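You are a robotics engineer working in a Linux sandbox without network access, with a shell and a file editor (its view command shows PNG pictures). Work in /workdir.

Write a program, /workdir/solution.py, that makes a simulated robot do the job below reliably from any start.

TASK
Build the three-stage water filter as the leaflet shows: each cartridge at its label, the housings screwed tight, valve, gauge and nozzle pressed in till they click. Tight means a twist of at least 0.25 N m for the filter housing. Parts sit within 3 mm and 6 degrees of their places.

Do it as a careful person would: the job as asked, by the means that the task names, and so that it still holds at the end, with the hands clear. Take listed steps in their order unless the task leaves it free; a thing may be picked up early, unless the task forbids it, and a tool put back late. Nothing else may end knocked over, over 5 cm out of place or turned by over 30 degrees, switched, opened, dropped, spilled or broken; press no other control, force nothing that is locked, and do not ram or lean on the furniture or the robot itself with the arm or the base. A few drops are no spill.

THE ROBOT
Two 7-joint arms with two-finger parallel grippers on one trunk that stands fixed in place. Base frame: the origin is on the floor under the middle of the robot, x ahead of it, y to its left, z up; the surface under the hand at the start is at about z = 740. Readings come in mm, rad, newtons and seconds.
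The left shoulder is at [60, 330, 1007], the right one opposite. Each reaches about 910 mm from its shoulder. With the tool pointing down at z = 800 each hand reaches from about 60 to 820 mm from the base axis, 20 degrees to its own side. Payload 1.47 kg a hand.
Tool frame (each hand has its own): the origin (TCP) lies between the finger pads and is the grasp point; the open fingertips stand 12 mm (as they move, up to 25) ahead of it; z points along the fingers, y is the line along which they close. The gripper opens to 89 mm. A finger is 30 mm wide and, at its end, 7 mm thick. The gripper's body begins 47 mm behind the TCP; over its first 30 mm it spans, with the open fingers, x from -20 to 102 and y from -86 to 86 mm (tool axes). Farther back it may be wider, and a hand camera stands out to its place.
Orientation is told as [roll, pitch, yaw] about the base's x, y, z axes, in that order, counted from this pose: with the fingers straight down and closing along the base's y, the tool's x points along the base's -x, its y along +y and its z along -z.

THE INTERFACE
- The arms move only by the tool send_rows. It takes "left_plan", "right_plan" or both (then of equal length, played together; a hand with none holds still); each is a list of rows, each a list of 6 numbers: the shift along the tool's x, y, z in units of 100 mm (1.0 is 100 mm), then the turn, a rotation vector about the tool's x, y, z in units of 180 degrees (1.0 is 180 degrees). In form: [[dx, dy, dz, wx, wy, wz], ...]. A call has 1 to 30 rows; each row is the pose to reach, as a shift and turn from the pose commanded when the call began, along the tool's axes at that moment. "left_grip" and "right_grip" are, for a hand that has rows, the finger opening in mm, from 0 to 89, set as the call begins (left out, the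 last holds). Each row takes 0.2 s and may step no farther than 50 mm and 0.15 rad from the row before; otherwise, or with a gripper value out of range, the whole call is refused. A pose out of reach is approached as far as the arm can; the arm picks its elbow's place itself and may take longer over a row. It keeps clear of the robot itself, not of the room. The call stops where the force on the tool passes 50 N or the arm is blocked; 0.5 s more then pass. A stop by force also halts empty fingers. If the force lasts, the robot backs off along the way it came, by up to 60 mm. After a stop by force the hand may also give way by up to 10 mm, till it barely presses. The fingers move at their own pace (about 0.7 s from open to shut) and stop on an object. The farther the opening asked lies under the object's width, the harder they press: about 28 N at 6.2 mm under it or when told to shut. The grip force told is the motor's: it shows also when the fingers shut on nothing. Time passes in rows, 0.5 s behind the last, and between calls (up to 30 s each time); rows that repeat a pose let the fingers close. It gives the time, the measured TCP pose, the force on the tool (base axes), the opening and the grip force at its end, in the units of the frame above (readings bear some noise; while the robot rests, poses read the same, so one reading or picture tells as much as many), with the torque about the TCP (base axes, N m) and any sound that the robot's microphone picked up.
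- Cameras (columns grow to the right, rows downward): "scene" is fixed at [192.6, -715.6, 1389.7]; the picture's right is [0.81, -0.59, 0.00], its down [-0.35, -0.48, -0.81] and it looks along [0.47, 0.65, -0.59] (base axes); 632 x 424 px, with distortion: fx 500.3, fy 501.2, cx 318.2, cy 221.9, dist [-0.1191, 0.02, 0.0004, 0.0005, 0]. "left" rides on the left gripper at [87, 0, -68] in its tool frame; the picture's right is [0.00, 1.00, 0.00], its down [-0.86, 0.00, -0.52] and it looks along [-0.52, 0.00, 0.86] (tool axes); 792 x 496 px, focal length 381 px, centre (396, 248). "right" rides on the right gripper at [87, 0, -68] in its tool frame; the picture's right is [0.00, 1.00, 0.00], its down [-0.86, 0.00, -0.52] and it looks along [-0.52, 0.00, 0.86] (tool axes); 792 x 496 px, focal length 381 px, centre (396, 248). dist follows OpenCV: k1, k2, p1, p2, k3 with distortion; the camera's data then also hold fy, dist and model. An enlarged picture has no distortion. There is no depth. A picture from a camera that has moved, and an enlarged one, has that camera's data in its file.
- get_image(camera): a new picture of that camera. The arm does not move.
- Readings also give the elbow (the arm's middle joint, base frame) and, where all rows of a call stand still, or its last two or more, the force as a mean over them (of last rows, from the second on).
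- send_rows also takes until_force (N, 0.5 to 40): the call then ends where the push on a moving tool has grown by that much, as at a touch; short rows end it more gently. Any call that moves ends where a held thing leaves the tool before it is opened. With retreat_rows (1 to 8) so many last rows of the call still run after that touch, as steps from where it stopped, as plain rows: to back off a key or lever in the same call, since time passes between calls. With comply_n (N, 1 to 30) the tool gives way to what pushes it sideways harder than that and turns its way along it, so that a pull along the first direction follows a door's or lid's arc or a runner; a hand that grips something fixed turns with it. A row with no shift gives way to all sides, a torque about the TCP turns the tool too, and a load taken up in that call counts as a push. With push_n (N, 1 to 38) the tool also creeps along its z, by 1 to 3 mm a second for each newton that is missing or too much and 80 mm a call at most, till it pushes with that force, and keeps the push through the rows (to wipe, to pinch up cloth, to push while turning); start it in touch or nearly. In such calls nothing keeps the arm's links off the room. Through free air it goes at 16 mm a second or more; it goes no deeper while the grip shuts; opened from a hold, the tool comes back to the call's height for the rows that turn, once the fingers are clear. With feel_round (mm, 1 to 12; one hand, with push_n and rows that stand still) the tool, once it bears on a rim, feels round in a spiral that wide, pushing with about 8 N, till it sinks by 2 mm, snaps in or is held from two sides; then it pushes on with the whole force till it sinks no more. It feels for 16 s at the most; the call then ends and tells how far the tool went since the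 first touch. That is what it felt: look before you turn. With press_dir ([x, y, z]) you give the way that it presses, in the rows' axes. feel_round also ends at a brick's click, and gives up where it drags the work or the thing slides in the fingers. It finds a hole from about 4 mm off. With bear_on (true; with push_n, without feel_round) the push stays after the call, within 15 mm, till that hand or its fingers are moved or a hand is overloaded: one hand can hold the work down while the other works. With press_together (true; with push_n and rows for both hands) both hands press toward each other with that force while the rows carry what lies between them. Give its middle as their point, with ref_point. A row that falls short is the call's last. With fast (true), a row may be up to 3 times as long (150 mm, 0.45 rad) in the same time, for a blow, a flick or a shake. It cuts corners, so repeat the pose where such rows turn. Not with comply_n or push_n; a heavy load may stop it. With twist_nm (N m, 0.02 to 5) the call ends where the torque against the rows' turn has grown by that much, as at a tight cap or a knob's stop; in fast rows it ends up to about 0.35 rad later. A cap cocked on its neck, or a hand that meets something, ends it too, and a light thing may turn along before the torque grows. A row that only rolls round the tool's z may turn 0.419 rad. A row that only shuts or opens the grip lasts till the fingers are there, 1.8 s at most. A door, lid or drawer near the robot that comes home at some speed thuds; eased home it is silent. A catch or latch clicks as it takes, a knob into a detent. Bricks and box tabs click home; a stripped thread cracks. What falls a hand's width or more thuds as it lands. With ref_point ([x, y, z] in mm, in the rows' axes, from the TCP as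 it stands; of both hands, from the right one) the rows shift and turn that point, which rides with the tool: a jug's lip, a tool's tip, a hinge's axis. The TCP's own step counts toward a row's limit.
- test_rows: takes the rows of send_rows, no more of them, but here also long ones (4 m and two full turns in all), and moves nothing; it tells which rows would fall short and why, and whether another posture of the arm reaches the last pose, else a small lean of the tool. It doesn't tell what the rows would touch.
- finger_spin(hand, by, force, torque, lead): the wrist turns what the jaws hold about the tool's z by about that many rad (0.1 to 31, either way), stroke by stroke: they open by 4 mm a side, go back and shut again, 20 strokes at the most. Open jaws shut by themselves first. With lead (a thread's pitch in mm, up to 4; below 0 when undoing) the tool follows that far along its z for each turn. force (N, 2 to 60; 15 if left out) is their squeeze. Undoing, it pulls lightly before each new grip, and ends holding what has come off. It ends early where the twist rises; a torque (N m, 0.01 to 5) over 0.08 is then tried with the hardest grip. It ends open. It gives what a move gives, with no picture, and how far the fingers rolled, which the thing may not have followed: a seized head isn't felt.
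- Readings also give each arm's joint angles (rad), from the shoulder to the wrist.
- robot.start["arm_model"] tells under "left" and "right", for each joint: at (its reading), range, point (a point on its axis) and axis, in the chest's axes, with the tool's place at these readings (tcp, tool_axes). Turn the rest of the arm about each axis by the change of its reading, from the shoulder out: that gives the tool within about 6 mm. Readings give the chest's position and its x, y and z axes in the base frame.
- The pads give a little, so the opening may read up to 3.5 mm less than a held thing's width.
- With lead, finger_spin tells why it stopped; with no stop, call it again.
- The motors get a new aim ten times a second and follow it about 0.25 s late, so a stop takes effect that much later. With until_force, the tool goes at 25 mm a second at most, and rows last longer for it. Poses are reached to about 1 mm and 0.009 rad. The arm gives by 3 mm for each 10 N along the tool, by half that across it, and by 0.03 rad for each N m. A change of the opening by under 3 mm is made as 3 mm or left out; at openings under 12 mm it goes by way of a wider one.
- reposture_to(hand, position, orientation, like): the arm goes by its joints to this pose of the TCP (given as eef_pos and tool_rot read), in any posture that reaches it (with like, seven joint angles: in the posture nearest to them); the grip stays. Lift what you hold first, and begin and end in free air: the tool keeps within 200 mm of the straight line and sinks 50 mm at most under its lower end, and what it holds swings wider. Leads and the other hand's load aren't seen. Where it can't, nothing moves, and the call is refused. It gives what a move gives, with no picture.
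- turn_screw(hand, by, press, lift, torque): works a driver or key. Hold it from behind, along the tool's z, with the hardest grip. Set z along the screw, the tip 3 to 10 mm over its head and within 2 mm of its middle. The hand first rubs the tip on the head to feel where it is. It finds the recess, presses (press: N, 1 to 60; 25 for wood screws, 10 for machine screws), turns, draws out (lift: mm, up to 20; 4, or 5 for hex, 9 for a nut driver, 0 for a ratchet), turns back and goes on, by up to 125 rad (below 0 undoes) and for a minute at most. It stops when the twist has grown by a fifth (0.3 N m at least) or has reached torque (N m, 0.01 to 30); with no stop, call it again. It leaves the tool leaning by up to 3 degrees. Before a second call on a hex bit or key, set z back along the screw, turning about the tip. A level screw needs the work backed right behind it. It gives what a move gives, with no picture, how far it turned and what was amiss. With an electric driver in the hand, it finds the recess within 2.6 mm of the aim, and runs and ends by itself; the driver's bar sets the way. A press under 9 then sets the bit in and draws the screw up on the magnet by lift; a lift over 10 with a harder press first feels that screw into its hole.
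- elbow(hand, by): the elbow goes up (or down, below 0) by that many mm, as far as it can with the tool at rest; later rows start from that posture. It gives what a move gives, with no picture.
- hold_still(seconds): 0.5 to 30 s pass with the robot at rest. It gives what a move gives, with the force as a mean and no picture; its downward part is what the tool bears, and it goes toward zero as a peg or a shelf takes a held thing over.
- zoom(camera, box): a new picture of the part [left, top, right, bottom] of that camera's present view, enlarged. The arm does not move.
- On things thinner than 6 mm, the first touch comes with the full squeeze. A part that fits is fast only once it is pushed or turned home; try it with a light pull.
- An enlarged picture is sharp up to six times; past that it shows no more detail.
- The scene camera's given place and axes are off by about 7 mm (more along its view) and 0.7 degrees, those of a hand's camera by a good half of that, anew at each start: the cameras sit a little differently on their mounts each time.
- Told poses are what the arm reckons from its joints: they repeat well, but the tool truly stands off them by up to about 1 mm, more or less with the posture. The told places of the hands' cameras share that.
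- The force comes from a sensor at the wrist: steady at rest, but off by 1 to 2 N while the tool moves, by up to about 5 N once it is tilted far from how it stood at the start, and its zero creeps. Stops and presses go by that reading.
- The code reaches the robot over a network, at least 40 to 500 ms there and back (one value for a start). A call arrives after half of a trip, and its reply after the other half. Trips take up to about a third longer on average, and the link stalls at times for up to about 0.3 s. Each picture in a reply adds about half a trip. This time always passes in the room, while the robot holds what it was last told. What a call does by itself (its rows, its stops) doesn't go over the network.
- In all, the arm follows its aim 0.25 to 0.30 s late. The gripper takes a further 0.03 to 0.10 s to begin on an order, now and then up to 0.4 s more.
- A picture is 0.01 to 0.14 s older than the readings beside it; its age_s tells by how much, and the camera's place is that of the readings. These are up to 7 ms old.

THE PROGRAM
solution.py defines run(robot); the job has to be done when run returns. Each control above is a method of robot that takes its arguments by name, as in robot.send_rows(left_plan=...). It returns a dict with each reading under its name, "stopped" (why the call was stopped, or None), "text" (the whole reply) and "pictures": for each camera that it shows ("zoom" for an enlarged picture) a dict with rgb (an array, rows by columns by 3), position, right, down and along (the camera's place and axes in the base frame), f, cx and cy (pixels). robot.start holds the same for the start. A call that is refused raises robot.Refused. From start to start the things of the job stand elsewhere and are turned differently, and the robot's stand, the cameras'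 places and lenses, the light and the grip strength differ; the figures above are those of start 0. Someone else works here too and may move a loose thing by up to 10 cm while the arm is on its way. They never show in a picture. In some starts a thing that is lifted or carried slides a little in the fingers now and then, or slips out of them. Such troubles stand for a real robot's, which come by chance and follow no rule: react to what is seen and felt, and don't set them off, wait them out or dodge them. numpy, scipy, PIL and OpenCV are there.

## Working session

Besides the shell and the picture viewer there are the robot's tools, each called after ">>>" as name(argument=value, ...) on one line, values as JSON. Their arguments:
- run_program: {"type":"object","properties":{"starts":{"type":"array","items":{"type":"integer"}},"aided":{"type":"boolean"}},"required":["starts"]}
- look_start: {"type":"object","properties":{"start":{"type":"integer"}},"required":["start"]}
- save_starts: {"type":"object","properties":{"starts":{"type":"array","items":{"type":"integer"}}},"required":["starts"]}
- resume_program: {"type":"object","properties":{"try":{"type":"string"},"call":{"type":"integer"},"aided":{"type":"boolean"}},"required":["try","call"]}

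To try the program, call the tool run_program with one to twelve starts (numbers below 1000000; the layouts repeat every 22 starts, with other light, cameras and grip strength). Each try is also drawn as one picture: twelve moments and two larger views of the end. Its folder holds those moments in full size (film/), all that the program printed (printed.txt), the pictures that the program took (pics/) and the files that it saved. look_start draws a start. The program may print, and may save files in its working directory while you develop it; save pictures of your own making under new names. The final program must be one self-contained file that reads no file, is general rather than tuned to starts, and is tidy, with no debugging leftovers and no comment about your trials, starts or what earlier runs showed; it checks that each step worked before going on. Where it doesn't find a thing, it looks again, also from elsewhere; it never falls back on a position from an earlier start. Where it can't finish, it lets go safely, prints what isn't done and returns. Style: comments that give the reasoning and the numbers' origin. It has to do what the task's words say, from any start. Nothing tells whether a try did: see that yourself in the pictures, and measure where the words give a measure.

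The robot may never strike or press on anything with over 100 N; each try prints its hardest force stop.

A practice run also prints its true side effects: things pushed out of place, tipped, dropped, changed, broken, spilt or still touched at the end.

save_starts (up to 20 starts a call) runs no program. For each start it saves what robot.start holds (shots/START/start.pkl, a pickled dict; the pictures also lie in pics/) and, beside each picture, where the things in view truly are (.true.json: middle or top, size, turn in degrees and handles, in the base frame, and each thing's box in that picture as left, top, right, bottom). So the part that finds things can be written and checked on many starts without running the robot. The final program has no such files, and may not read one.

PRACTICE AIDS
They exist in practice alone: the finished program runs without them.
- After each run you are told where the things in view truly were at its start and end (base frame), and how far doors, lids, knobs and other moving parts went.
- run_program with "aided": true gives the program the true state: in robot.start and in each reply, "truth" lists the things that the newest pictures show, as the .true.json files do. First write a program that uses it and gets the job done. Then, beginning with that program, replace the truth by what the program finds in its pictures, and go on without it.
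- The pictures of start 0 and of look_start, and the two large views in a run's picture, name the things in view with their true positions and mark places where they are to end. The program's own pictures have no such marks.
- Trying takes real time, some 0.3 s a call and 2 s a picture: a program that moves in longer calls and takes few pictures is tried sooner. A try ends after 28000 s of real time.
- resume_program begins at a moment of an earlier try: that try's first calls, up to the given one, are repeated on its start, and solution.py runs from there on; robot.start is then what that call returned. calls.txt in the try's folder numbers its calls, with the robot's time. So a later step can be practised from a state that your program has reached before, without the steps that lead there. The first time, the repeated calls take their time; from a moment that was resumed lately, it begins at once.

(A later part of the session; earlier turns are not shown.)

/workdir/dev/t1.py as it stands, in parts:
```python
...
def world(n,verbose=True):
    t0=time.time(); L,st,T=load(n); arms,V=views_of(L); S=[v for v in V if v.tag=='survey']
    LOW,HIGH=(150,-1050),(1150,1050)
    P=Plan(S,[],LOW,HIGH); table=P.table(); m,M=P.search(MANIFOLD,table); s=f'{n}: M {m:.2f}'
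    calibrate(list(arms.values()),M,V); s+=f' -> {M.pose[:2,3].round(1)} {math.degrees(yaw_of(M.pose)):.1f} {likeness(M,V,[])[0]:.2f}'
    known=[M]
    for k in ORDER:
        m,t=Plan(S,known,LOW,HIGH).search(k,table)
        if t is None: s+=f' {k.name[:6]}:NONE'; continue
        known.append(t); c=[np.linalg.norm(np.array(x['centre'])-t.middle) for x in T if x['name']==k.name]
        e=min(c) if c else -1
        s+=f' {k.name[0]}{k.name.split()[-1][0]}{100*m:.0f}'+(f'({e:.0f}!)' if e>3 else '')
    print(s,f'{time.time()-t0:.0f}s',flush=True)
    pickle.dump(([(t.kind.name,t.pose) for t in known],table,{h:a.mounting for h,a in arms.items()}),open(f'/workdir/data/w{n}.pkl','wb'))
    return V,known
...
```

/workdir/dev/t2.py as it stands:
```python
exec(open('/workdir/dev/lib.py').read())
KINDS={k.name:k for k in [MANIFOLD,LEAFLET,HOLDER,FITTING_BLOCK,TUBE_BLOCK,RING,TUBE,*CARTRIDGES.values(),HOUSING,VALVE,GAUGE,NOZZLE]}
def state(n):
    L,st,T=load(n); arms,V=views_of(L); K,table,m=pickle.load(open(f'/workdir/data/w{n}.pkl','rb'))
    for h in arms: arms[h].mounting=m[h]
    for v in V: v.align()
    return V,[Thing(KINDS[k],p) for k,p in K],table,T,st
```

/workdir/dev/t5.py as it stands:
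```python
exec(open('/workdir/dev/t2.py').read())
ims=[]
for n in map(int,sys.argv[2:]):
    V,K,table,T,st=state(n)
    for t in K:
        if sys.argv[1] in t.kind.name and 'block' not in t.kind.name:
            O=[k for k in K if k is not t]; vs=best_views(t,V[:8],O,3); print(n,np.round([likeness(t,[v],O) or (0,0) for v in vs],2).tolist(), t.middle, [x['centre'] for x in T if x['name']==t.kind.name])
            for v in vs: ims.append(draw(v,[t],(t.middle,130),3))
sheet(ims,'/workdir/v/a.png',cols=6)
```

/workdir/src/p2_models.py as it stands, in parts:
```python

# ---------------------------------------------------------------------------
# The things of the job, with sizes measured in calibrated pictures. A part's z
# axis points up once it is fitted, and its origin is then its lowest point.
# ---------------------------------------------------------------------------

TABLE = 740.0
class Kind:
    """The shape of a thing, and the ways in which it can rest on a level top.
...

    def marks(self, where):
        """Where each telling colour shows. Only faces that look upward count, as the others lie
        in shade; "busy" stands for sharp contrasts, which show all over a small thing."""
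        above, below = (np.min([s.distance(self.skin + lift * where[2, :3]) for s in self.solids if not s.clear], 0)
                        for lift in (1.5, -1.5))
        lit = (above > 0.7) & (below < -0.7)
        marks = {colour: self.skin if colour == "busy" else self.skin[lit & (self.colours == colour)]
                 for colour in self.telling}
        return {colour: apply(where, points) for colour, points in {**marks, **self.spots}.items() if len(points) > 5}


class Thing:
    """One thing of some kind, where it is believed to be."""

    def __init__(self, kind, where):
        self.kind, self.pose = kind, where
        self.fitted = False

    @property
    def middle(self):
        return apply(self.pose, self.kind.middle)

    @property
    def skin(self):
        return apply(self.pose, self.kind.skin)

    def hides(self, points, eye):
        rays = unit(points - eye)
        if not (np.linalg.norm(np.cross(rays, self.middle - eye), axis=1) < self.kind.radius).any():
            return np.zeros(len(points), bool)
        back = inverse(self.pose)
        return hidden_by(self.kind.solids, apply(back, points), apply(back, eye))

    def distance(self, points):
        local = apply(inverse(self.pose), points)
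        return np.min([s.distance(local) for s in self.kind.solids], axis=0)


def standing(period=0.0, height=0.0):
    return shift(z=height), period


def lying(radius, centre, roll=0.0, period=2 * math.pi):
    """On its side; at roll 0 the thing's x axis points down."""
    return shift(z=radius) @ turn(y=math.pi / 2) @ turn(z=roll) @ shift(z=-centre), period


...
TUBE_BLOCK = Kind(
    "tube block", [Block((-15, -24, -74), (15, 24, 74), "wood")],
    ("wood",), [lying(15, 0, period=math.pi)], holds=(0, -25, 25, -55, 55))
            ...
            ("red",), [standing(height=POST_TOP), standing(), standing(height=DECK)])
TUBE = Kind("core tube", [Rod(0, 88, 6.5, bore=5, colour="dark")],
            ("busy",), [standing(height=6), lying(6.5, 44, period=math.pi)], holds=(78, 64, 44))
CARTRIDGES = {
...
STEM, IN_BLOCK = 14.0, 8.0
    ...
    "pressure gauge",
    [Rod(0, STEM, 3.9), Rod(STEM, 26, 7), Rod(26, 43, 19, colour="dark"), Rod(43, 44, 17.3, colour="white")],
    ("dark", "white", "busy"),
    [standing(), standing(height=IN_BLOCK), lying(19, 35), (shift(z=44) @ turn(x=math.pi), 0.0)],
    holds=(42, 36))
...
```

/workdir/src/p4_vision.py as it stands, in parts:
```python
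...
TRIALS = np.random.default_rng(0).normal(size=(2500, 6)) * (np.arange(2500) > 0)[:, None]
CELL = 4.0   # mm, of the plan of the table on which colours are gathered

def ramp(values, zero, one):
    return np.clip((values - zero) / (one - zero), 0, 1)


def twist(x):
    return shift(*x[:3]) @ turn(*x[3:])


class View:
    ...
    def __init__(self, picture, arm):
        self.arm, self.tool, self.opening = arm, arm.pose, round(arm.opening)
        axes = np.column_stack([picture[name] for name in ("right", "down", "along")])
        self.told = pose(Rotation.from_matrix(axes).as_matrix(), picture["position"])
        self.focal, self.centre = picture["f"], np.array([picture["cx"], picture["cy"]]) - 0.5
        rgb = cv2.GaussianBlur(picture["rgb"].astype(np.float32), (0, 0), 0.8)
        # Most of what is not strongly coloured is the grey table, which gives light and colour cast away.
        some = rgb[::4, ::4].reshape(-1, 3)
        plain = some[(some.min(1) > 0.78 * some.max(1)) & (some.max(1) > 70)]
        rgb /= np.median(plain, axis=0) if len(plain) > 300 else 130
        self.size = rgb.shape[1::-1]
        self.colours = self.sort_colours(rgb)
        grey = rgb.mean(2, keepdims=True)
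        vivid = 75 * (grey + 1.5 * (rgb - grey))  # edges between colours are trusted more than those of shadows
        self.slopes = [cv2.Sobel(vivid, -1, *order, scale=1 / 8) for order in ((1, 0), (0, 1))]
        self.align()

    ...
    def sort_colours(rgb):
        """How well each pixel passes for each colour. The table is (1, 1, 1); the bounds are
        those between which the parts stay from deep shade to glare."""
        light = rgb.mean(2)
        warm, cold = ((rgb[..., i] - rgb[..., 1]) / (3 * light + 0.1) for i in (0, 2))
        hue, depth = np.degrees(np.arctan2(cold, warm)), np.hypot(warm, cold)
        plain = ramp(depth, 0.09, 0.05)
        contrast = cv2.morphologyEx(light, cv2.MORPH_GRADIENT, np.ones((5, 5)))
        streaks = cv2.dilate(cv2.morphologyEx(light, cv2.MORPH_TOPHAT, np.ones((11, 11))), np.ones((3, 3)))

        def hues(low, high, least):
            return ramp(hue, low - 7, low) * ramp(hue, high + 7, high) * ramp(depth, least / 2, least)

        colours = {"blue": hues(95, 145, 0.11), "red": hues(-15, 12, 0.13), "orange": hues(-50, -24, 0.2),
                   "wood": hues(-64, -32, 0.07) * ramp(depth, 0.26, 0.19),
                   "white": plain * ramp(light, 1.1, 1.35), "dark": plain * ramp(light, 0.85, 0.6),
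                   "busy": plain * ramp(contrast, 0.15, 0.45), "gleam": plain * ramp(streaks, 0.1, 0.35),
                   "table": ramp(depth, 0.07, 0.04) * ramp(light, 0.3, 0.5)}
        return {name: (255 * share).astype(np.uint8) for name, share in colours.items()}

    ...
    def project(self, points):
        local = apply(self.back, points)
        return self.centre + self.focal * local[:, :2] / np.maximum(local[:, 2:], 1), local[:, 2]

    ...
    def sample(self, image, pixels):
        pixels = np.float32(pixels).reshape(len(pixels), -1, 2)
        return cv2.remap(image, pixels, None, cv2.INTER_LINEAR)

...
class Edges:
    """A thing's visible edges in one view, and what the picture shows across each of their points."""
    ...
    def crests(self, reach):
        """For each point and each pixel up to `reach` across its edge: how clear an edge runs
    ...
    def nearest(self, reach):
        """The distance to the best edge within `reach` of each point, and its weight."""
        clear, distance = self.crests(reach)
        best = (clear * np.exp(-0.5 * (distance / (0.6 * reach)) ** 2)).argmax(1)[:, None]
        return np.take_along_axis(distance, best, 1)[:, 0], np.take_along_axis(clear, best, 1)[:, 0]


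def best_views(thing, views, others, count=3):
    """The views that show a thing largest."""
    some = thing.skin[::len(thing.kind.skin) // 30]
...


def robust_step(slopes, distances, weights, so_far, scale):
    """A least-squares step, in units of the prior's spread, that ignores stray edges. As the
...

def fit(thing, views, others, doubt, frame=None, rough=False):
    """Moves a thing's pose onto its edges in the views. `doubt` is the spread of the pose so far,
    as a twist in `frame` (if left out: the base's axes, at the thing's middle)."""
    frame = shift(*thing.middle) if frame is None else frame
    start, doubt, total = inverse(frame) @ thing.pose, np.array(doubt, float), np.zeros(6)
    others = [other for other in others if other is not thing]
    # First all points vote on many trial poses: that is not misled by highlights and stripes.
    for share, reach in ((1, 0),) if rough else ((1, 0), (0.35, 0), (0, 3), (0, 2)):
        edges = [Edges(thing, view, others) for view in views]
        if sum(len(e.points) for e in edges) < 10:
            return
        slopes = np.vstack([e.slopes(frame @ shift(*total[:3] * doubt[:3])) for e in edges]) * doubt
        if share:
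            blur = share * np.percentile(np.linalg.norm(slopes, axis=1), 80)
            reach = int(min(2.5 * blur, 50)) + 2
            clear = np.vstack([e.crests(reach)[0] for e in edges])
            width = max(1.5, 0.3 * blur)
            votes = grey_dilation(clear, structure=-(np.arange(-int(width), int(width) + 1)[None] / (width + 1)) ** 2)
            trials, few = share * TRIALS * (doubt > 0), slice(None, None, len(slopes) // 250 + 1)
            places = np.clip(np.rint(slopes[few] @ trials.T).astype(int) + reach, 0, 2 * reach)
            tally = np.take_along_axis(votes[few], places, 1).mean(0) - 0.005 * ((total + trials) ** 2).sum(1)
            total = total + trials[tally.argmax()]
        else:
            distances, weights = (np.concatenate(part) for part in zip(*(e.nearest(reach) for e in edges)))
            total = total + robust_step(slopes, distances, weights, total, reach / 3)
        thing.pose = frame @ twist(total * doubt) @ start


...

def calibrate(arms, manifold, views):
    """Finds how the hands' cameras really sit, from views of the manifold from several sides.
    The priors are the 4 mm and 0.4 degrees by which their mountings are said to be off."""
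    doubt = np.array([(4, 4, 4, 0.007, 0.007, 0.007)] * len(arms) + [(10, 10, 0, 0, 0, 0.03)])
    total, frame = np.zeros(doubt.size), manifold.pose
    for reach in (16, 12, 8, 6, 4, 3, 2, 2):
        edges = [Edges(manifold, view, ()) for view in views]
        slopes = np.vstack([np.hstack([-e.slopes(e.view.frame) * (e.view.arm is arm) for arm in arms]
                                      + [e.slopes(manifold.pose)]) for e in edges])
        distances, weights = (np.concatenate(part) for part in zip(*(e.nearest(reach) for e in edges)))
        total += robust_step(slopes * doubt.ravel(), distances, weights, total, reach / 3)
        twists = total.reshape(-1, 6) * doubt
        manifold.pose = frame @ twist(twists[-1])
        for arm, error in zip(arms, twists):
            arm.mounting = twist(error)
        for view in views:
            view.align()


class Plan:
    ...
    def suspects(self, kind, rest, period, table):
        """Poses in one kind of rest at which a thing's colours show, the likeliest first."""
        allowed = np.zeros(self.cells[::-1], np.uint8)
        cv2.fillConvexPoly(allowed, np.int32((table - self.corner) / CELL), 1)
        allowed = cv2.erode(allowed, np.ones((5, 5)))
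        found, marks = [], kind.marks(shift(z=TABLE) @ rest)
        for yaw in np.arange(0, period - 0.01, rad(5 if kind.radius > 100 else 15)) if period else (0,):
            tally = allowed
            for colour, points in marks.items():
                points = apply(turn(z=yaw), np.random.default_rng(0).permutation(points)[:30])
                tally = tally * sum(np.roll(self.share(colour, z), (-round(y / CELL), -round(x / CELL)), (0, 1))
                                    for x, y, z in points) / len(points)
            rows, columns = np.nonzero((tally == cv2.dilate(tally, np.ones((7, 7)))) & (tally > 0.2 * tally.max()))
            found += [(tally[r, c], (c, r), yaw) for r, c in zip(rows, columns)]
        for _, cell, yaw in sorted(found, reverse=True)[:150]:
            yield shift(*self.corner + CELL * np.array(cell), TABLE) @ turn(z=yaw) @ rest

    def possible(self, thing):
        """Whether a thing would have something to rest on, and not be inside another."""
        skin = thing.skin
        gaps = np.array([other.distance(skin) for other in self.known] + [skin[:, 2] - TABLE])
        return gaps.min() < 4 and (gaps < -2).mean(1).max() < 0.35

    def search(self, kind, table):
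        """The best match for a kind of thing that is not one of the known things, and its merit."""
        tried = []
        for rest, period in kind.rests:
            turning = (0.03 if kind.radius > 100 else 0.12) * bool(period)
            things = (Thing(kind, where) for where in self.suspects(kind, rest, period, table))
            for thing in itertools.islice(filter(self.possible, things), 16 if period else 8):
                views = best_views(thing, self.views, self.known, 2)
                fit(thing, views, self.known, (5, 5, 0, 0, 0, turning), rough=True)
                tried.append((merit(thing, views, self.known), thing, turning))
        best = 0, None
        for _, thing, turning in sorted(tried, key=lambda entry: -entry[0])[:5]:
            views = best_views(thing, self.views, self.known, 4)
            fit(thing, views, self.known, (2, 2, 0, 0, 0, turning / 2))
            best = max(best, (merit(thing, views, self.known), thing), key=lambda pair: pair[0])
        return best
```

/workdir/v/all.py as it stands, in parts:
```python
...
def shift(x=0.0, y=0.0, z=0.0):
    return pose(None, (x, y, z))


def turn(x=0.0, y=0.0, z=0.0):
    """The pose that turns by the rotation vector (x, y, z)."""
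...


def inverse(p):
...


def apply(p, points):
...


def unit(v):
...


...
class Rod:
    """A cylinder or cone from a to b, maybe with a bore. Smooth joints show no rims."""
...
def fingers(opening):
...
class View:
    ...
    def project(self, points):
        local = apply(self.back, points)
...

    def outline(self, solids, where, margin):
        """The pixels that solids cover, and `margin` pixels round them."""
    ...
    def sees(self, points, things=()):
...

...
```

View /workdir/v/a.png

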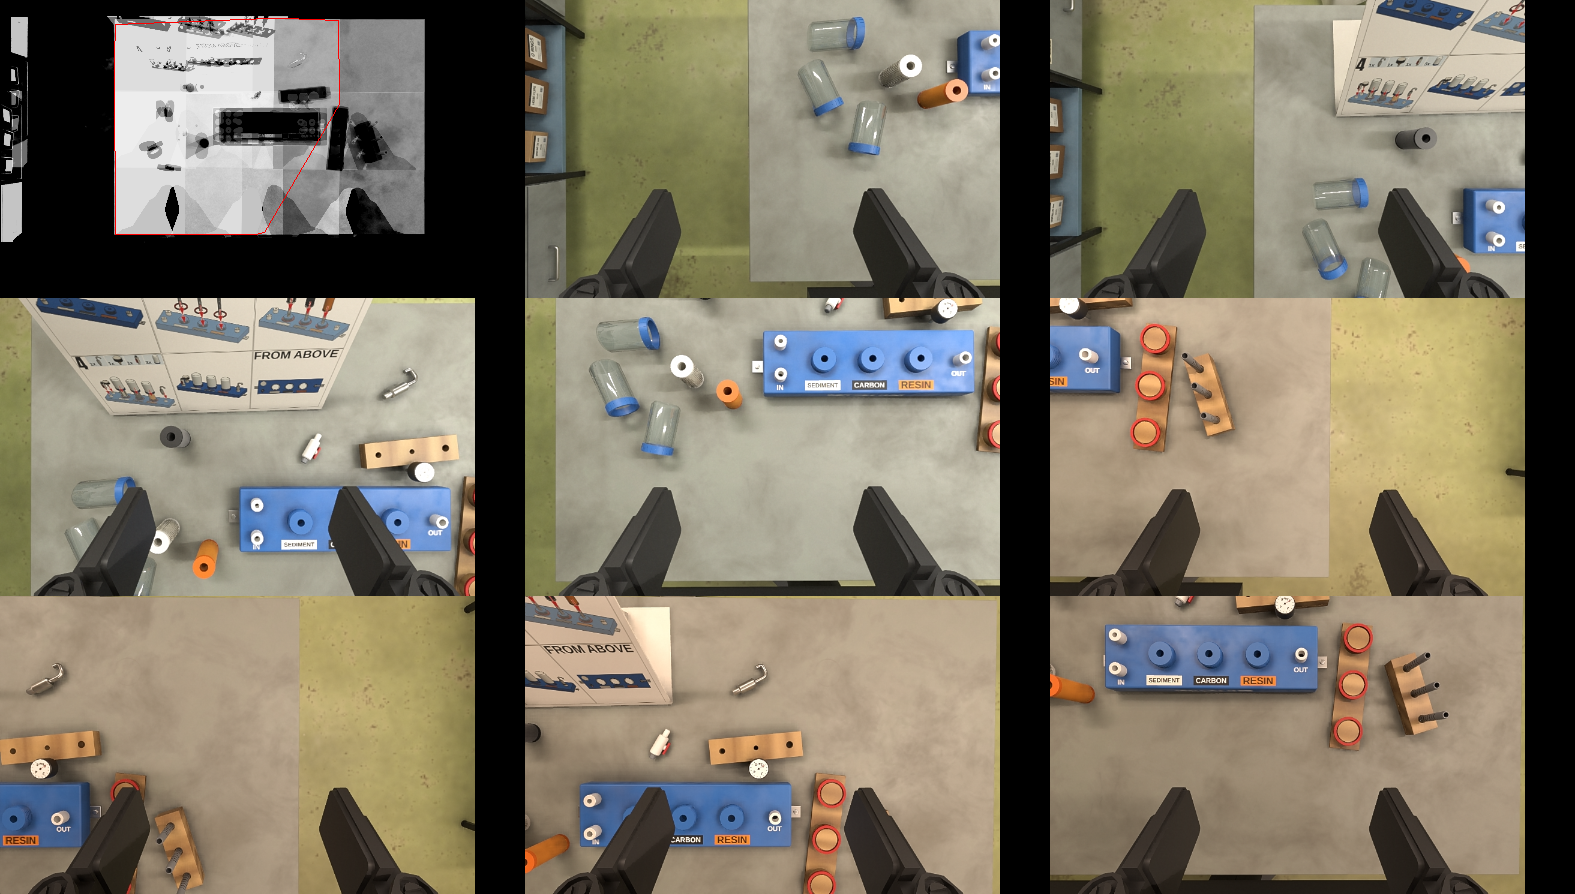

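```bash
cd /workdir && python - <<'E'
exec(open('/workdir/dev/t2.py').read())
for n in range(22):
    V,K,table,T,st=state(n); s=f'{n}'
    for v in (V[3],V[7]):
        m=v.outline(fingers(v.opening),v.tool,0); m=cv2.erode(m,np.ones((21,21)))>0
        f=np.median(v.rgb[m],0); 
        px,_=v.project(np.array([(x,y,740.) for x in range(300,440,20) for y in range(-100,100,20)])+(0,v.eye[1],0)); ok=v.sees(np.array([(x,y,740.) for x in range(300,440,20) for y in range(-100,100,20)])+(0,v.eye[1],0))
        t=np.median(v.rgb[px[ok,1].astype(int),px[ok,0].astype(int)],0)
        s+=f' | f {f} t {t} ratio {(t/t[1]/(f/f[1])).round(2)} cast {(t/t[1]).round(2)}'
    print(s)
E
```

```text
0 | f [43. 43. 43.] t [128.  132.5 129. ] ratio [0.97 1.   0.97] cast [0.97 1.   0.97] | f [41. 38. 36.] t [133.5 127.  118.5] ratio [0.97 1.   0.98] cast [1.05 1.   0.93]
1 | f [43. 45. 44.] t [142.  149.5 141. ] ratio [0.99 1.   0.96] cast [0.95 1.   0.94] | f [35. 34. 32.] t [119.  119.5 109.5] ratio [0.97 1.   0.97] cast [1.   1.   0.92]
2 | f [40. 41. 40.] t [129.  134.  123.5] ratio [0.99 1.   0.94] cast [0.96 1.   0.92] | f [37. 38. 37.] t [117.  120.  111.5] ratio [1.   1.   0.95] cast [0.98 1.   0.93]
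3 | f [45. 43. 39.] t [139. 134. 120.] ratio [0.99 1.   0.99] cast [1.04 1.   0.9 ] | f [41. 40. 36.] t [129. 127. 113.] ratio [0.99 1.   0.99] cast [1.02 1.   0.89]
4 | f [56. 54. 50.] t [177. 175. 157.] ratio [0.98 1.   0.97] cast [1.01 1.   0.9 ] | f [49. 42. 36.] t [153. 136. 113.] ratio [0.96 1.   0.97] cast [1.12 1.   0.83]
5 | f [62. 58. 54.] t [175. 168. 151.] ratio [0.97 1.   0.97] cast [1.04 1.   0.9 ] | f [41. 39. 36.] t [134. 129. 114.] ratio [0.99 1.   0.96] cast [1.04 1.   0.88]
6 | f [50. 48. 45.] t [150. 149. 133.] ratio [0.97 1.   0.95] cast [1.01 1.   0.89] | f [28. 29. 29.] t [103.5 109.  101.5] ratio [0.98 1.   0.93] cast [0.95 1.   0.93]
7 | f [56. 54. 50.] t [174.5 170.5 152. ] ratio [0.99 1.   0.96] cast [1.02 1.   0.89] | f [37. 34. 30.] t [131.5 125.  108. ] ratio [0.97 1.   0.98] cast [1.05 1.   0.86]
8 | f [32. 30. 24.] t [139.  136.  119.5] ratio [0.96 1.   1.1 ] cast [1.02 1.   0.88] | f [34. 33. 29.] t [147.  148.5 134. ] ratio [0.96 1.   1.03] cast [0.99 1.   0.9 ]
9 | f [52. 49. 45.] t [158.  152.5 135. ] ratio [0.98 1.   0.96] cast [1.04 1.   0.89] | f [43. 39. 36.] t [129. 122. 108.] ratio [0.96 1.   0.96] cast [1.06 1.   0.89]
10 | f [41. 41. 38.] t [133. 135. 122.] ratio [0.99 1.   0.98] cast [0.99 1.   0.9 ] | f [40. 38. 34.] t [138. 133. 115.] ratio [0.99 1.   0.97] cast [1.04 1.   0.86]
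11 | f [55. 56. 55.] t [146. 154. 147.] ratio [0.97 1.   0.97] cast [0.95 1.   0.95] | f [49. 49. 48.] t [155.  159.  148.5] ratio [0.97 1.   0.95] cast [0.97 1.   0.93]
12 | f [45. 44. 42.] t [147. 147. 135.] ratio [0.98 1.   0.96] cast [1.   1.   0.92] | f [38. 38. 36.] t [132.  133.5 119.5] ratio [0.99 1.   0.94] cast [0.99 1.   0.9 ]
13 | f [53. 49. 44.] t [153.  146.  128.5] ratio [0.97 1.   0.98] cast [1.05 1.   0.88] | f [40. 37. 37.] t [129.5 126.  120.5] ratio [0.95 1.   0.96] cast [1.03 1.   0.96]
14 | f [37. 37. 36.] t [124. 126. 118.] ratio [0.98 1.   0.96] cast [0.98 1.   0.94] | f [34. 34. 33.] t [113.5 115.  109.5] ratio [0.99 1.   0.98] cast [0.99 1.   0.95]
15 | f [51. 51. 49.] t [156.5 160.  148. ] ratio [0.98 1.   0.96] cast [0.98 1.   0.92] | f [38. 38. 35.] t [129.  132.  118.5] ratio [0.98 1.   0.97] cast [0.98 1.   0.9 ]
16 | f [56. 52. 48.] t [159.  150.  134.5] ratio [0.98 1.   0.97] cast [1.06 1.   0.9 ] | f [38. 36. 34.] t [124.5 122.5 111. ] ratio [0.96 1.   0.96] cast [1.02 1.   0.91]
17 | f [48. 48. 49.] t [134.5 137.  137. ] ratio [0.98 1.   0.98] cast [0.98 1.   1.  ] | f [43. 44. 46.] t [137.5 144.  145. ] ratio [0.98 1.   0.96] cast [0.95 1.   1.01]
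18 | f [49. 49. 46.] t [152.  153.5 139. ] ratio [0.99 1.   0.96] cast [0.99 1.   0.91] | f [41. 40. 38.] t [144.5 144.  129. ] ratio [0.98 1.   0.94] cast [1.  1.  0.9]
19 | f [44. 39. 34.] t [128.5 118.   99. ] ratio [0.97 1.   0.96] cast [1.09 1.   0.84] | f [47. 46. 40.] t [143.5 139.  118. ] ratio [1.01 1.   0.98] cast [1.03 1.   0.85]
20 | f [56. 54. 51.] t [172.5 170.  155. ] ratio [0.98 1.   0.97] cast [1.01 1.   0.91] | f [42. 37. 33.] t [139. 127. 110.] ratio [0.96 1.   0.97] cast [1.09 1.   0.87]
21 | f [56. 55. 51.] t [163. 164. 147.] ratio [0.98 1.   0.97] cast [0.99 1.   0.9 ] | f [42. 40. 36.] t [135.  132.5 115. ] ratio [0.97 1.   0.96] cast [1.02 1.   0.87]
```

```bash
cd /workdir && python - <<'E'
p='src/p2_models.py'; s=open(p).read()
old=s[s.index("    def marks(self, where):"):s.index("class Thing:")]
new='''    def marks(self, where):
        """For each telling colour, some of the points at which it shows."""
        return {colour: apply(where, points) for colour, points in self.own_marks(*np.round(4 * where[2, :3])).items()}

    @functools.lru_cache(None)
    def own_marks(self, *up):
        """Only faces that look upward count, as the others lie in shade. "Busy" stands for sharp
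        contrasts, which show all over a small thing."""
        above, below = (np.min([s.distance(self.skin + lift * unit(np.array(up))) for s in self.solids if not s.clear], 0)
                        for lift in (1.5, -1.5))
        lit = (above > 0.7) & (below < -0.7)
        marks = {colour: self.skin if colour == "busy" else self.skin[lit & (self.colours == colour)]
                 for colour in self.telling}
        return {colour: np.random.default_rng(0).permutation(points)[:40]
                for colour, points in {**marks, **self.spots}.items() if len(points) > 5}


'''
s=s.replace(old,new)
s=s.replace('''TUBE = Kind("core tube", [Rod(0, 88, 6.5, bore=5, colour="dark")],
            ("busy",), [standing(height=6), lying(6.5, 44, period=math.pi)], holds=(78, 64, 44))''','''TUBE = Kind("core tube", [Rod(0, 88, 6.5, bore=5, colour="dark")],
            ("busy",), [lying(6.5, 44, period=math.pi), standing()], holds=(78, 64, 44))''')
s=s.replace('''

# ---------------------------------------------------------------------------
# The hand,''','''
# The places that hold parts ready: for a kind, what holds it, and its poses in that thing's frame.
SEATS = {TUBE: (TUBE_BLOCK, [shift(9, 0, z) @ turn(y=-math.pi / 2) for z in (-50, 0, 50)])}


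# ---------------------------------------------------------------------------
# The hand,''')
open(p,'w').write(s)

p='src/p4_vision.py'; s=open(p).read()
s=s.replace('''        # Most of what is not strongly coloured is the grey table, which gives light and colour cast away.
        some = rgb[::4, ::4].reshape(-1, 3)
''','''        # Most of what is not strongly coloured is the grey table, which gives light and colour cast away.
        rgb /= USUAL_CAST
        some = rgb[::4, ::4].reshape(-1, 3)
''')
s=s.replace('''CELL = 4.0 ''','''USUAL_CAST = np.float32((1.03, 1, 0.91))  # of the table under the room's warm light
CELL = 4.0 ''')
s=s.replace('''        return self.centre + self.focal * local[:, :2] / np.maximum(local[:, 2:], 1), local[:, 2]''','''        return self.centre + self.focal * local[..., :2] / np.maximum(local[..., 2:], 1), local[..., 2]''')
old=s[s.index("def fit(thing"):s.index("def calibrate(")]
new='''def colour_shares(thing, views, others, frame=np.eye(4), twists=np.zeros((1, 6))):
    """How much of its telling colours a thing would show after each of some small twists."""
    shares = []
    for colour, points in thing.kind.marks(thing.pose).items():
        seen = [view.sees(points, others if colour in thing.kind.spots else [thing, *others]) for view in views]
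        if np.sum(seen) > 5:
            local = apply(inverse(frame), points)
            moved = apply(frame, local + twists[:, None, :3] + np.cross(twists[:, None, 3:], local))
            shares.append(np.hstack([view.sample(view.colours[colour], view.project(moved[:, some])[0])
                                     for view, some in zip(views, seen) if some.any()]).mean(1) / 255)
    return np.mean(shares, 0) if shares else np.full(len(twists), 0.1)


def weigh(kind, edges, colours):
    """One figure from the two kinds of evidence. Chrome mirrors the table, so its outline says less
    than its gleam."""
    trust = 0.4 if "gleam" in kind.spots else 1
    return np.maximum(edges, 0) ** trust * colours ** (1.5 - trust)


def fit(thing, views, others, doubt, frame=None, rough=False):
    """Moves a thing's pose onto its edges and colours in the views. `doubt` is the spread of the
    pose so far, as a twist in `frame` (if left out: the base's axes, at the thing's middle)."""
    frame = shift(*thing.middle) if frame is None else frame
    start, doubt, total = inverse(frame) @ thing.pose, np.array(doubt, float), np.zeros(6)
    others = [other for other in others if other is not thing]
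    # First all points vote on many trial poses: that is not misled by highlights and stripes.
    for share, reach in ((1, 0),) if rough else ((1, 0), (0.35, 0), (0, 3), (0, 2)):
        edges = [Edges(thing, view, others) for view in views]
        if sum(len(e.points) for e in edges) < 10:
            return
        centre = frame @ shift(*total[:3] * doubt[:3])
        slopes = np.vstack([e.slopes(centre) for e in edges]) * doubt
        if share:
            blur = share * np.percentile(np.linalg.norm(slopes, axis=1), 80)
            reach = int(min(2.5 * blur, 50)) + 2
            clear = np.vstack([e.crests(reach)[0] for e in edges])
            width = max(1.5, 0.3 * blur)
            votes = grey_dilation(clear, structure=-(np.arange(-int(width), int(width) + 1)[None] / (width + 1)) ** 2)
            trials = share * TRIALS[:700 if rough else None] * (doubt > 0)
            few = slice(None, None, len(slopes) // 250 + 1)
            places = np.clip(np.rint(slopes[few] @ trials.T).astype(int) + reach, 0, 2 * reach)
            tally = weigh(thing.kind, np.take_along_axis(votes[few], places, 1).mean(0),
                          colour_shares(thing, views, others, centre, trials * doubt) + 0.05)
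            total = total + trials[(tally * (1 - 0.008 * ((total + trials) ** 2).sum(1))).argmax()]
        else:
            distances, weights = (np.concatenate(part) for part in zip(*(e.nearest(reach) for e in edges)))
            total = total + robust_step(slopes, distances, weights, total, reach / 3)
        thing.pose = frame @ twist(total * doubt) @ start


def edge_share(thing, views, others):
    """The share of a thing's edges that the views bear out, or None if too few are in sight."""
    others = [other for other in others if other is not thing]
    found = [Edges(thing, view, others).nearest(3) for view in views]
    shares = [share for distances, weights in found for share in weights * ramp(np.abs(distances), 2.5, 1)]
    return np.mean(shares) if len(shares) > 15 else None


def merit(thing, views, others):
    """How well the views bear a thing out, from 0 to 1."""
    others = [other for other in others if other is not thing]
    return weigh(thing.kind, edge_share(thing, views, others) or 0, colour_shares(thing, views, others)[0])


'''
s=s.replace(old,new)
s=s.replace('''                points = apply(turn(z=yaw), np.random.default_rng(0).permutation(points)[:30])
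''','''                points = apply(turn(z=yaw), points)
''')
old=s[s.index("    def search(self"):]
new='''    def search(self, kind, table):
        """The best match for a kind of thing that is not one of the known things, and its merit."""
        holder, seats = SEATS.get(kind, (None, ()))
        groups = [([thing.pose @ seat for thing in self.known if thing.kind is holder for seat in seats], 0)]
        groups += [(self.suspects(kind, rest, period, table), period) for rest, period in kind.rests]
        tried = []
        for poses, period in groups:
            turning = (0.03 if kind.radius > 100 else 0.12) * bool(period)
            things = (Thing(kind, where) for where in poses)
            for thing in itertools.islice(filter(self.possible, things), 16 if period else 8):
                views = best_views(thing, self.views, self.known, 2)
                fit(thing, views, self.known, (5, 5, 0, 0, 0, turning), rough=True)
                tried.append((merit(thing, views, self.known), thing, turning))
        best = 0, None
        for _, thing, turning in sorted(tried, key=lambda entry: -entry[0])[:5]:
            views = best_views(thing, self.views, self.known, 4)
            fit(thing, views, self.known, (2, 2, 0, 0, 0, turning / 2))
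            if self.possible(thing):
                best = max(best, (merit(thing, views, self.known), thing), key=lambda pair: pair[0])
        return best
'''
s=s.replace(old,new)
s=s.replace('''        gaps = np.array([other.distance(skin) for other in self.known] + [skin[:, 2] - TABLE])
        return gaps.min() < 4 and (gaps < -2).mean(1).max() < 0.35''','''        gaps = np.array([other.distance(skin) for other in self.known] + [skin[:, 2] - TABLE])
        return gaps.min() < 4 and (gaps < -2).mean(1).max() < 0.35''')
open(p,'w').write(s)
E
sed -i 's/{likeness(M,V,\[\])\[0\]:.2f}/{edge_share(M,V,[]):.2f}/' dev/t1.py
sed -i 's/np.round(\[likeness(t,\[v\],O) or (0,0) for v in vs\],2).tolist()/np.round([(edge_share(t,[v],O) or 0,colour_shares(t,[v],O)[0]) for v in vs],2).tolist()/' dev/t5.py
export OMP_NUM_THREADS=1; (python dev/t1.py 0 1 2 3 4 5 6 7 8 9 10 > v/o1.txt 2>&1 &) ; python dev/t1.py 11 12 13 14 15 16 17 18 19 20 21 > v/o2.txt 2>&1; sleep 5; cat v/o1.txt v/o2.txt
```

```text
0: M 0.36 -> [640.3 -29.9] -90.0 0.74 ll56 sh48 fb77 tb49 sr71 sr67 sr66 sc75 cc51 rc87 fh49 fh47 fh42 iv43 pg54 ct37 ct40 ct37 on52 36s
1: M 0.42 -> [641.2  70.5] -90.0 0.75 ll57 sh56 fb68 tb49 sr77 sr76 sr75 sc71 cc48 rc74 fh54 fh50 fh50 iv41 pg51 ct50 ct45(3!) ct49(3!) on47 36s
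2: M 0.58 -> [ 640.6 -130.5] -90.0 0.75 ll56 sh55 fb82 tb58 sr75 sr74 sr72 sc72 cc46 rc83 fh54 fh48 fh40 iv48 pg35 ct41 ct43 ct43 on61 33s
3: M 0.58 -> [638.3 -30.4] -90.1 0.74 ll56(3!) sh67 fb77 tb56 sr79 sr79 sr77 sc75 cc51 rc74 fh55 fh53 fh52 iv46 pg62 ct45 ct45 ct45 on25 30s
4: M 0.44 -> [640.6 -29.8] -90.0 0.78 ll60 sh63 fb76 tb55 sr85 sr82 sr81 sc71 cc51 rc72 fh56 fh54 fh54 iv52 pg52 ct35(6!) ct35 ct34 on51 32s
5: M 0.35 -> [639.8 -29.3] -90.0 0.72 ll56 sh63 fb76 tb52 sr83 sr82 sr82 sc64 cc44 rc64 fh46 fh46 fh45 iv45 pg54 ct44 ct44 ct44 on52 38s
6: M 0.46 -> [640.2 -81. ] -90.1 0.75 ll56 sh57 fb70 tb54 sr83 sr81 sr80 sc73 cc45 rc83 fh54 fh54 fh52 iv48 pg55 ct52 ct46 ct46 on50(5!) 37s
7: M 0.30 -> [ 641.  -130.6] -90.1 0.76 ll57 sh66 fb81 tb65 sr86 sr86 sr85 sc62 cc56 rc83 fh52 fh52 fh49 iv50 pg28 ct44 ct44 ct44 on56 35s
8: M 0.63 -> [ 609.5 -320.2] 90.0 0.78 ll58 sh62 fb78 tb60 sr87 sr82 sr79 sc66 cc59 rc86 fh62 fh58 fh53 iv46 pg57 ct38 ct37 ct53 on50 32s
9: M 0.49 -> [639.8 -30.9] -90.0 0.76 ll60 sh60 fb75 tb53 sr81 sr78 sr77 sc69 cc50 rc79 fh56 fh50 fh49 iv50 pg54 ct36 ct42 ct42 on49 37s
10: M 0.50 -> [641.5 -31.6] -90.1 0.73 ll59 sh59 fb81 tb50 sr80 sr80 sr80 sc74 cc42 rc77 fh51 fh48 fh42 iv33(4!) pg55 ct36 ct31(6!) ct30 on45 36s
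11: M 0.48 -> [640.  -80.3] -90.0 0.74 ll57 sh51 fb78 tb52 sr72 sr72 sr71 sc67 cc49 rc86 fh55 fh55 fh42 iv45 pg54 ct39 ct39 ct43 on53 36s
12: M 0.40 -> [639.2  69.1] -90.1 0.77 ll60 sh63 fb70 tb61 sr84 sr82 sr82 sc72 cc47 rc83 fh48 fh47 fh46 iv48 pg59 ct54 ct54 ct54 on34 35s
13: M 0.36 -> [640.4  70.1] -90.0 0.76 ll57 sh52 fb72 tb44 sr76 sr75 sr74 sc68 cc44 rc72 fh56 fh53 fh50 iv47 pg52 ct45 ct45 ct45 on55 34s
14: M 0.43 -> [641.2  19.9] -90.0 0.78 ll64 sh58 fb84 tb45 sr84 sr81 sr80 sc68 cc44 rc86 fh58 fh58 fh54 iv43 pg57 ct44 ct44 ct44 on53 32s
15: M 0.39 -> [640.1 -30.8] -90.1 0.76 ll60 sh62 fb78 tb53 sr80 sr80 sr79 sc72 cc44 rc74 fh50 fh48 fh47 iv43 pg33(26!) ct36(6!) ct37 ct36 on52 34s
16: M 0.26 -> [640.8 -30. ] -90.0 0.76 ll60 sh61 fb75 tb54 sr81 sr81 sr80 sc75 cc55 rc84 fh59 fh56 fh48 iv53 pg56 ct41 ct41 ct41 on57 38s
17: M 0.48 -> [639.9 -29.9] -90.0 0.72 ll53 sh48 fb74 tb42 sr70 sr70 sr70 sc70 cc44 rc86 fh48 fh47 fh45 iv43 pg55 ct36 ct36 ct29 on51 35s
18: M 0.40 -> [640.4  68.6] -90.0 0.78 ll64 sh63 fb76 tb55 sr83 sr82 sr81 sc68 cc50 rc78 fh57 fh51 fh51 iv51 pg61 ct43 ct42 ct38(7!) on49 37s
19: M 0.58 -> [639.2 -30.1] -90.0 0.75 ll57 sh60 fb79 tb54 sr77 sr76 sr73 sc76 cc47 rc80 fh44 fh43 fh40 iv44 pg54 ct35 ct35 ct35 on53 36s
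20: M 0.39 -> [639.6  69.8] -90.0 0.78 ll57 sh66 fb75 tb57 sr86 sr84 sr79 sc73 cc49 rc84 fh57 fh51 fh47 iv51 pg58 ct49 ct52 ct52 on60 38s
21: M 0.56 -> [638.8 -29.9] -90.0 0.69 ll57(4!) sh51 fb76 tb46 sr68 sr66 sr65 sc63 cc42 rc63 fh53 fh43 fh40 iv42 pg50 ct35 ct27(232!) ct29(6!) on41 35s
```

```bash
cd /workdir && python - <<'E'
p='src/p4_vision.py'; s=open(p).read()
s=s.replace('''        return gaps.min() < 4 and (gaps < -2).mean(1).max() < 0.35''','''        return gaps.min() < 4 and (gaps < -2).mean(1).max() < 0.35 and (gaps[:-1] < 1).mean(1).max(initial=0) < 0.45''')
s=s.replace('''                   "wood": hues(-64, -32, 0.07) * ramp(depth, 0.26, 0.19),''','''                   "wood": hues(-64, -32, 0.07) * ramp(depth, 0.26, 0.19), "brass": hues(-78, -55, 0.18),''')
open(p,'w').write(s)
p='src/p2_models.py'; s=open(p).read()
s=s.replace("Rod(STEM, 26, 7), Rod(26, 43, 19",'Rod(STEM, 26, 7, colour="brass"), Rod(26, 43, 19').replace('''    ("dark", "white", "busy"),
    [standing(), standing(height=IN_BLOCK)''','''    ("dark", "white", "brass", "busy"),
    [standing(), standing(height=IN_BLOCK)''')
open(p,'w').write(s)
E
export OMP_NUM_THREADS=1; (python dev/t1.py 2 7 15 4 > v/o1.txt 2>&1 &) ; python dev/t1.py 10 18 21 3 > v/o2.txt 2>&1; sleep 5; cat v/o1.txt v/o2.txt; python dev/t5.py tube 4 21 18
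```

```text
2: M 0.58 -> [ 640.6 -130.5] -90.0 0.75 ll56 sh55 fb82 tb58 sr75 sr74 sr72 sc72 cc46 rc83 fh54 fh48 fh40 iv48 pg34 ct41 ct36 ct35 on61 38s
7: M 0.30 -> [ 641.  -130.6] -90.1 0.76 ll57 sh66 fb81 tb65 sr86 sr86 sr85 sc62 cc56 rc83 fh52 fh52 fh49 iv50 pg28 ct44 ct38 ct37 on56 35s
15: M 0.39 -> [640.1 -30.8] -90.1 0.76 ll60 sh62 fb78 tb53 sr80 sr80 sr79 sc72 cc44 rc74 fh50 fh48 fh47 iv43 pg33 ct36(6!) ct35 ct33 on52 39s
4: M 0.44 -> [640.6 -29.8] -90.0 0.78 ll60 sh63 fb76 tb55 sr85 sr82 sr81 sc71 cc51 rc72 fh56 fh54 fh54 iv52 pg52 ct35(6!) ct34 ct30 on51 37s
10: M 0.50 -> [641.5 -31.6] -90.1 0.73 ll59 sh59 fb81 tb50 sr80 sr80 sr80 sc74 cc42 rc77 fh51 fh48 fh42 iv33(4!) pg55 ct36 ct31(6!) ct28 on45 38s
18: M 0.40 -> [640.4  68.6] -90.0 0.78 ll64 sh63 fb76 tb55 sr83 sr82 sr81 sc68 cc50 rc78 fh57 fh51 fh51 iv51 pg61 ct43 ct38(7!) ct33(531!) on49 36s
21: M 0.56 -> [638.8 -29.9] -90.0 0.69 ll57(4!) sh51 fb76 tb46 sr68 sr66 sr65 sc63 cc42 rc63 fh53 fh43 fh40 iv42 pg50 ct35 ct25(213!) ct29(6!) on42 37s
3: M 0.58 -> [638.3 -30.4] -90.1 0.74 ll56(3!) sh67 fb77 tb56 sr79 sr79 sr77 sc75 cc51 rc74 fh55 fh53 fh52 iv46 pg62 ct45 ct41 ct39(6!) on25 37s
4 [[0.42, 0.22], [0.51, 0.42], [0.66, 0.75]] [ 621.01 -397.71  784.  ] [[525.0, -428.0, 790.0], [573.0, -413.0, 790.0], [620.0, -398.0, 790.0]]
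4 [[0.5, 0.14], [0.71, 0.5], [0.64, 0.29]] [ 525.76 -428.07  790.  ] [[525.0, -428.0, 790.0], [573.0, -413.0, 790.0], [620.0, -398.0, 790.0]]
4 [[0.48, 0.19], [0.46, 0.22], [0.72, 0.5]] [ 573.4  -412.82  790.  ] [[525.0, -428.0, 790.0], [573.0, -413.0, 790.0], [620.0, -398.0, 790.0]]
21 [[0.38, 0.13], [0.51, 0.36], [0.67, 0.46]] [ 694.29 -431.12  790.  ] [[598.0, -454.0, 790.0], [647.0, -443.0, 790.0], [695.0, -432.0, 790.0]]
21 [[0.15, 0.1], [0.13, 0.4], [0.23, 0.21]] [ 783.58 -243.11  746.5 ] [[598.0, -454.0, 790.0], [647.0, -443.0, 790.0], [695.0, -432.0, 790.0]]
21 [[0.25, 0.14], [0.52, 0.34], [0.68, 0.69]] [ 645.51 -442.27  784.  ] [[598.0, -454.0, 790.0], [647.0, -443.0, 790.0], [695.0, -432.0, 790.0]]
18 [[0.72, 0.6], [0.66, 0.54], [0.59, 0.64]] [ 707.55 -361.57  790.  ] [[707.0, -361.0, 790.0], [755.0, -348.0, 790.0], [804.0, -334.0, 790.0]]
18 [[0.72, 0.55], [0.46, 0.31]] [ 804.13 -337.72  784.  ] [[707.0, -361.0, 790.0], [755.0, -348.0, 790.0], [804.0, -334.0, 790.0]]
18 [[0.55, 0.37]] [1027.59  146.    746.5 ] [[707.0, -361.0, 790.0], [755.0, -348.0, 790.0], [804.0, -334.0, 790.0]]
```

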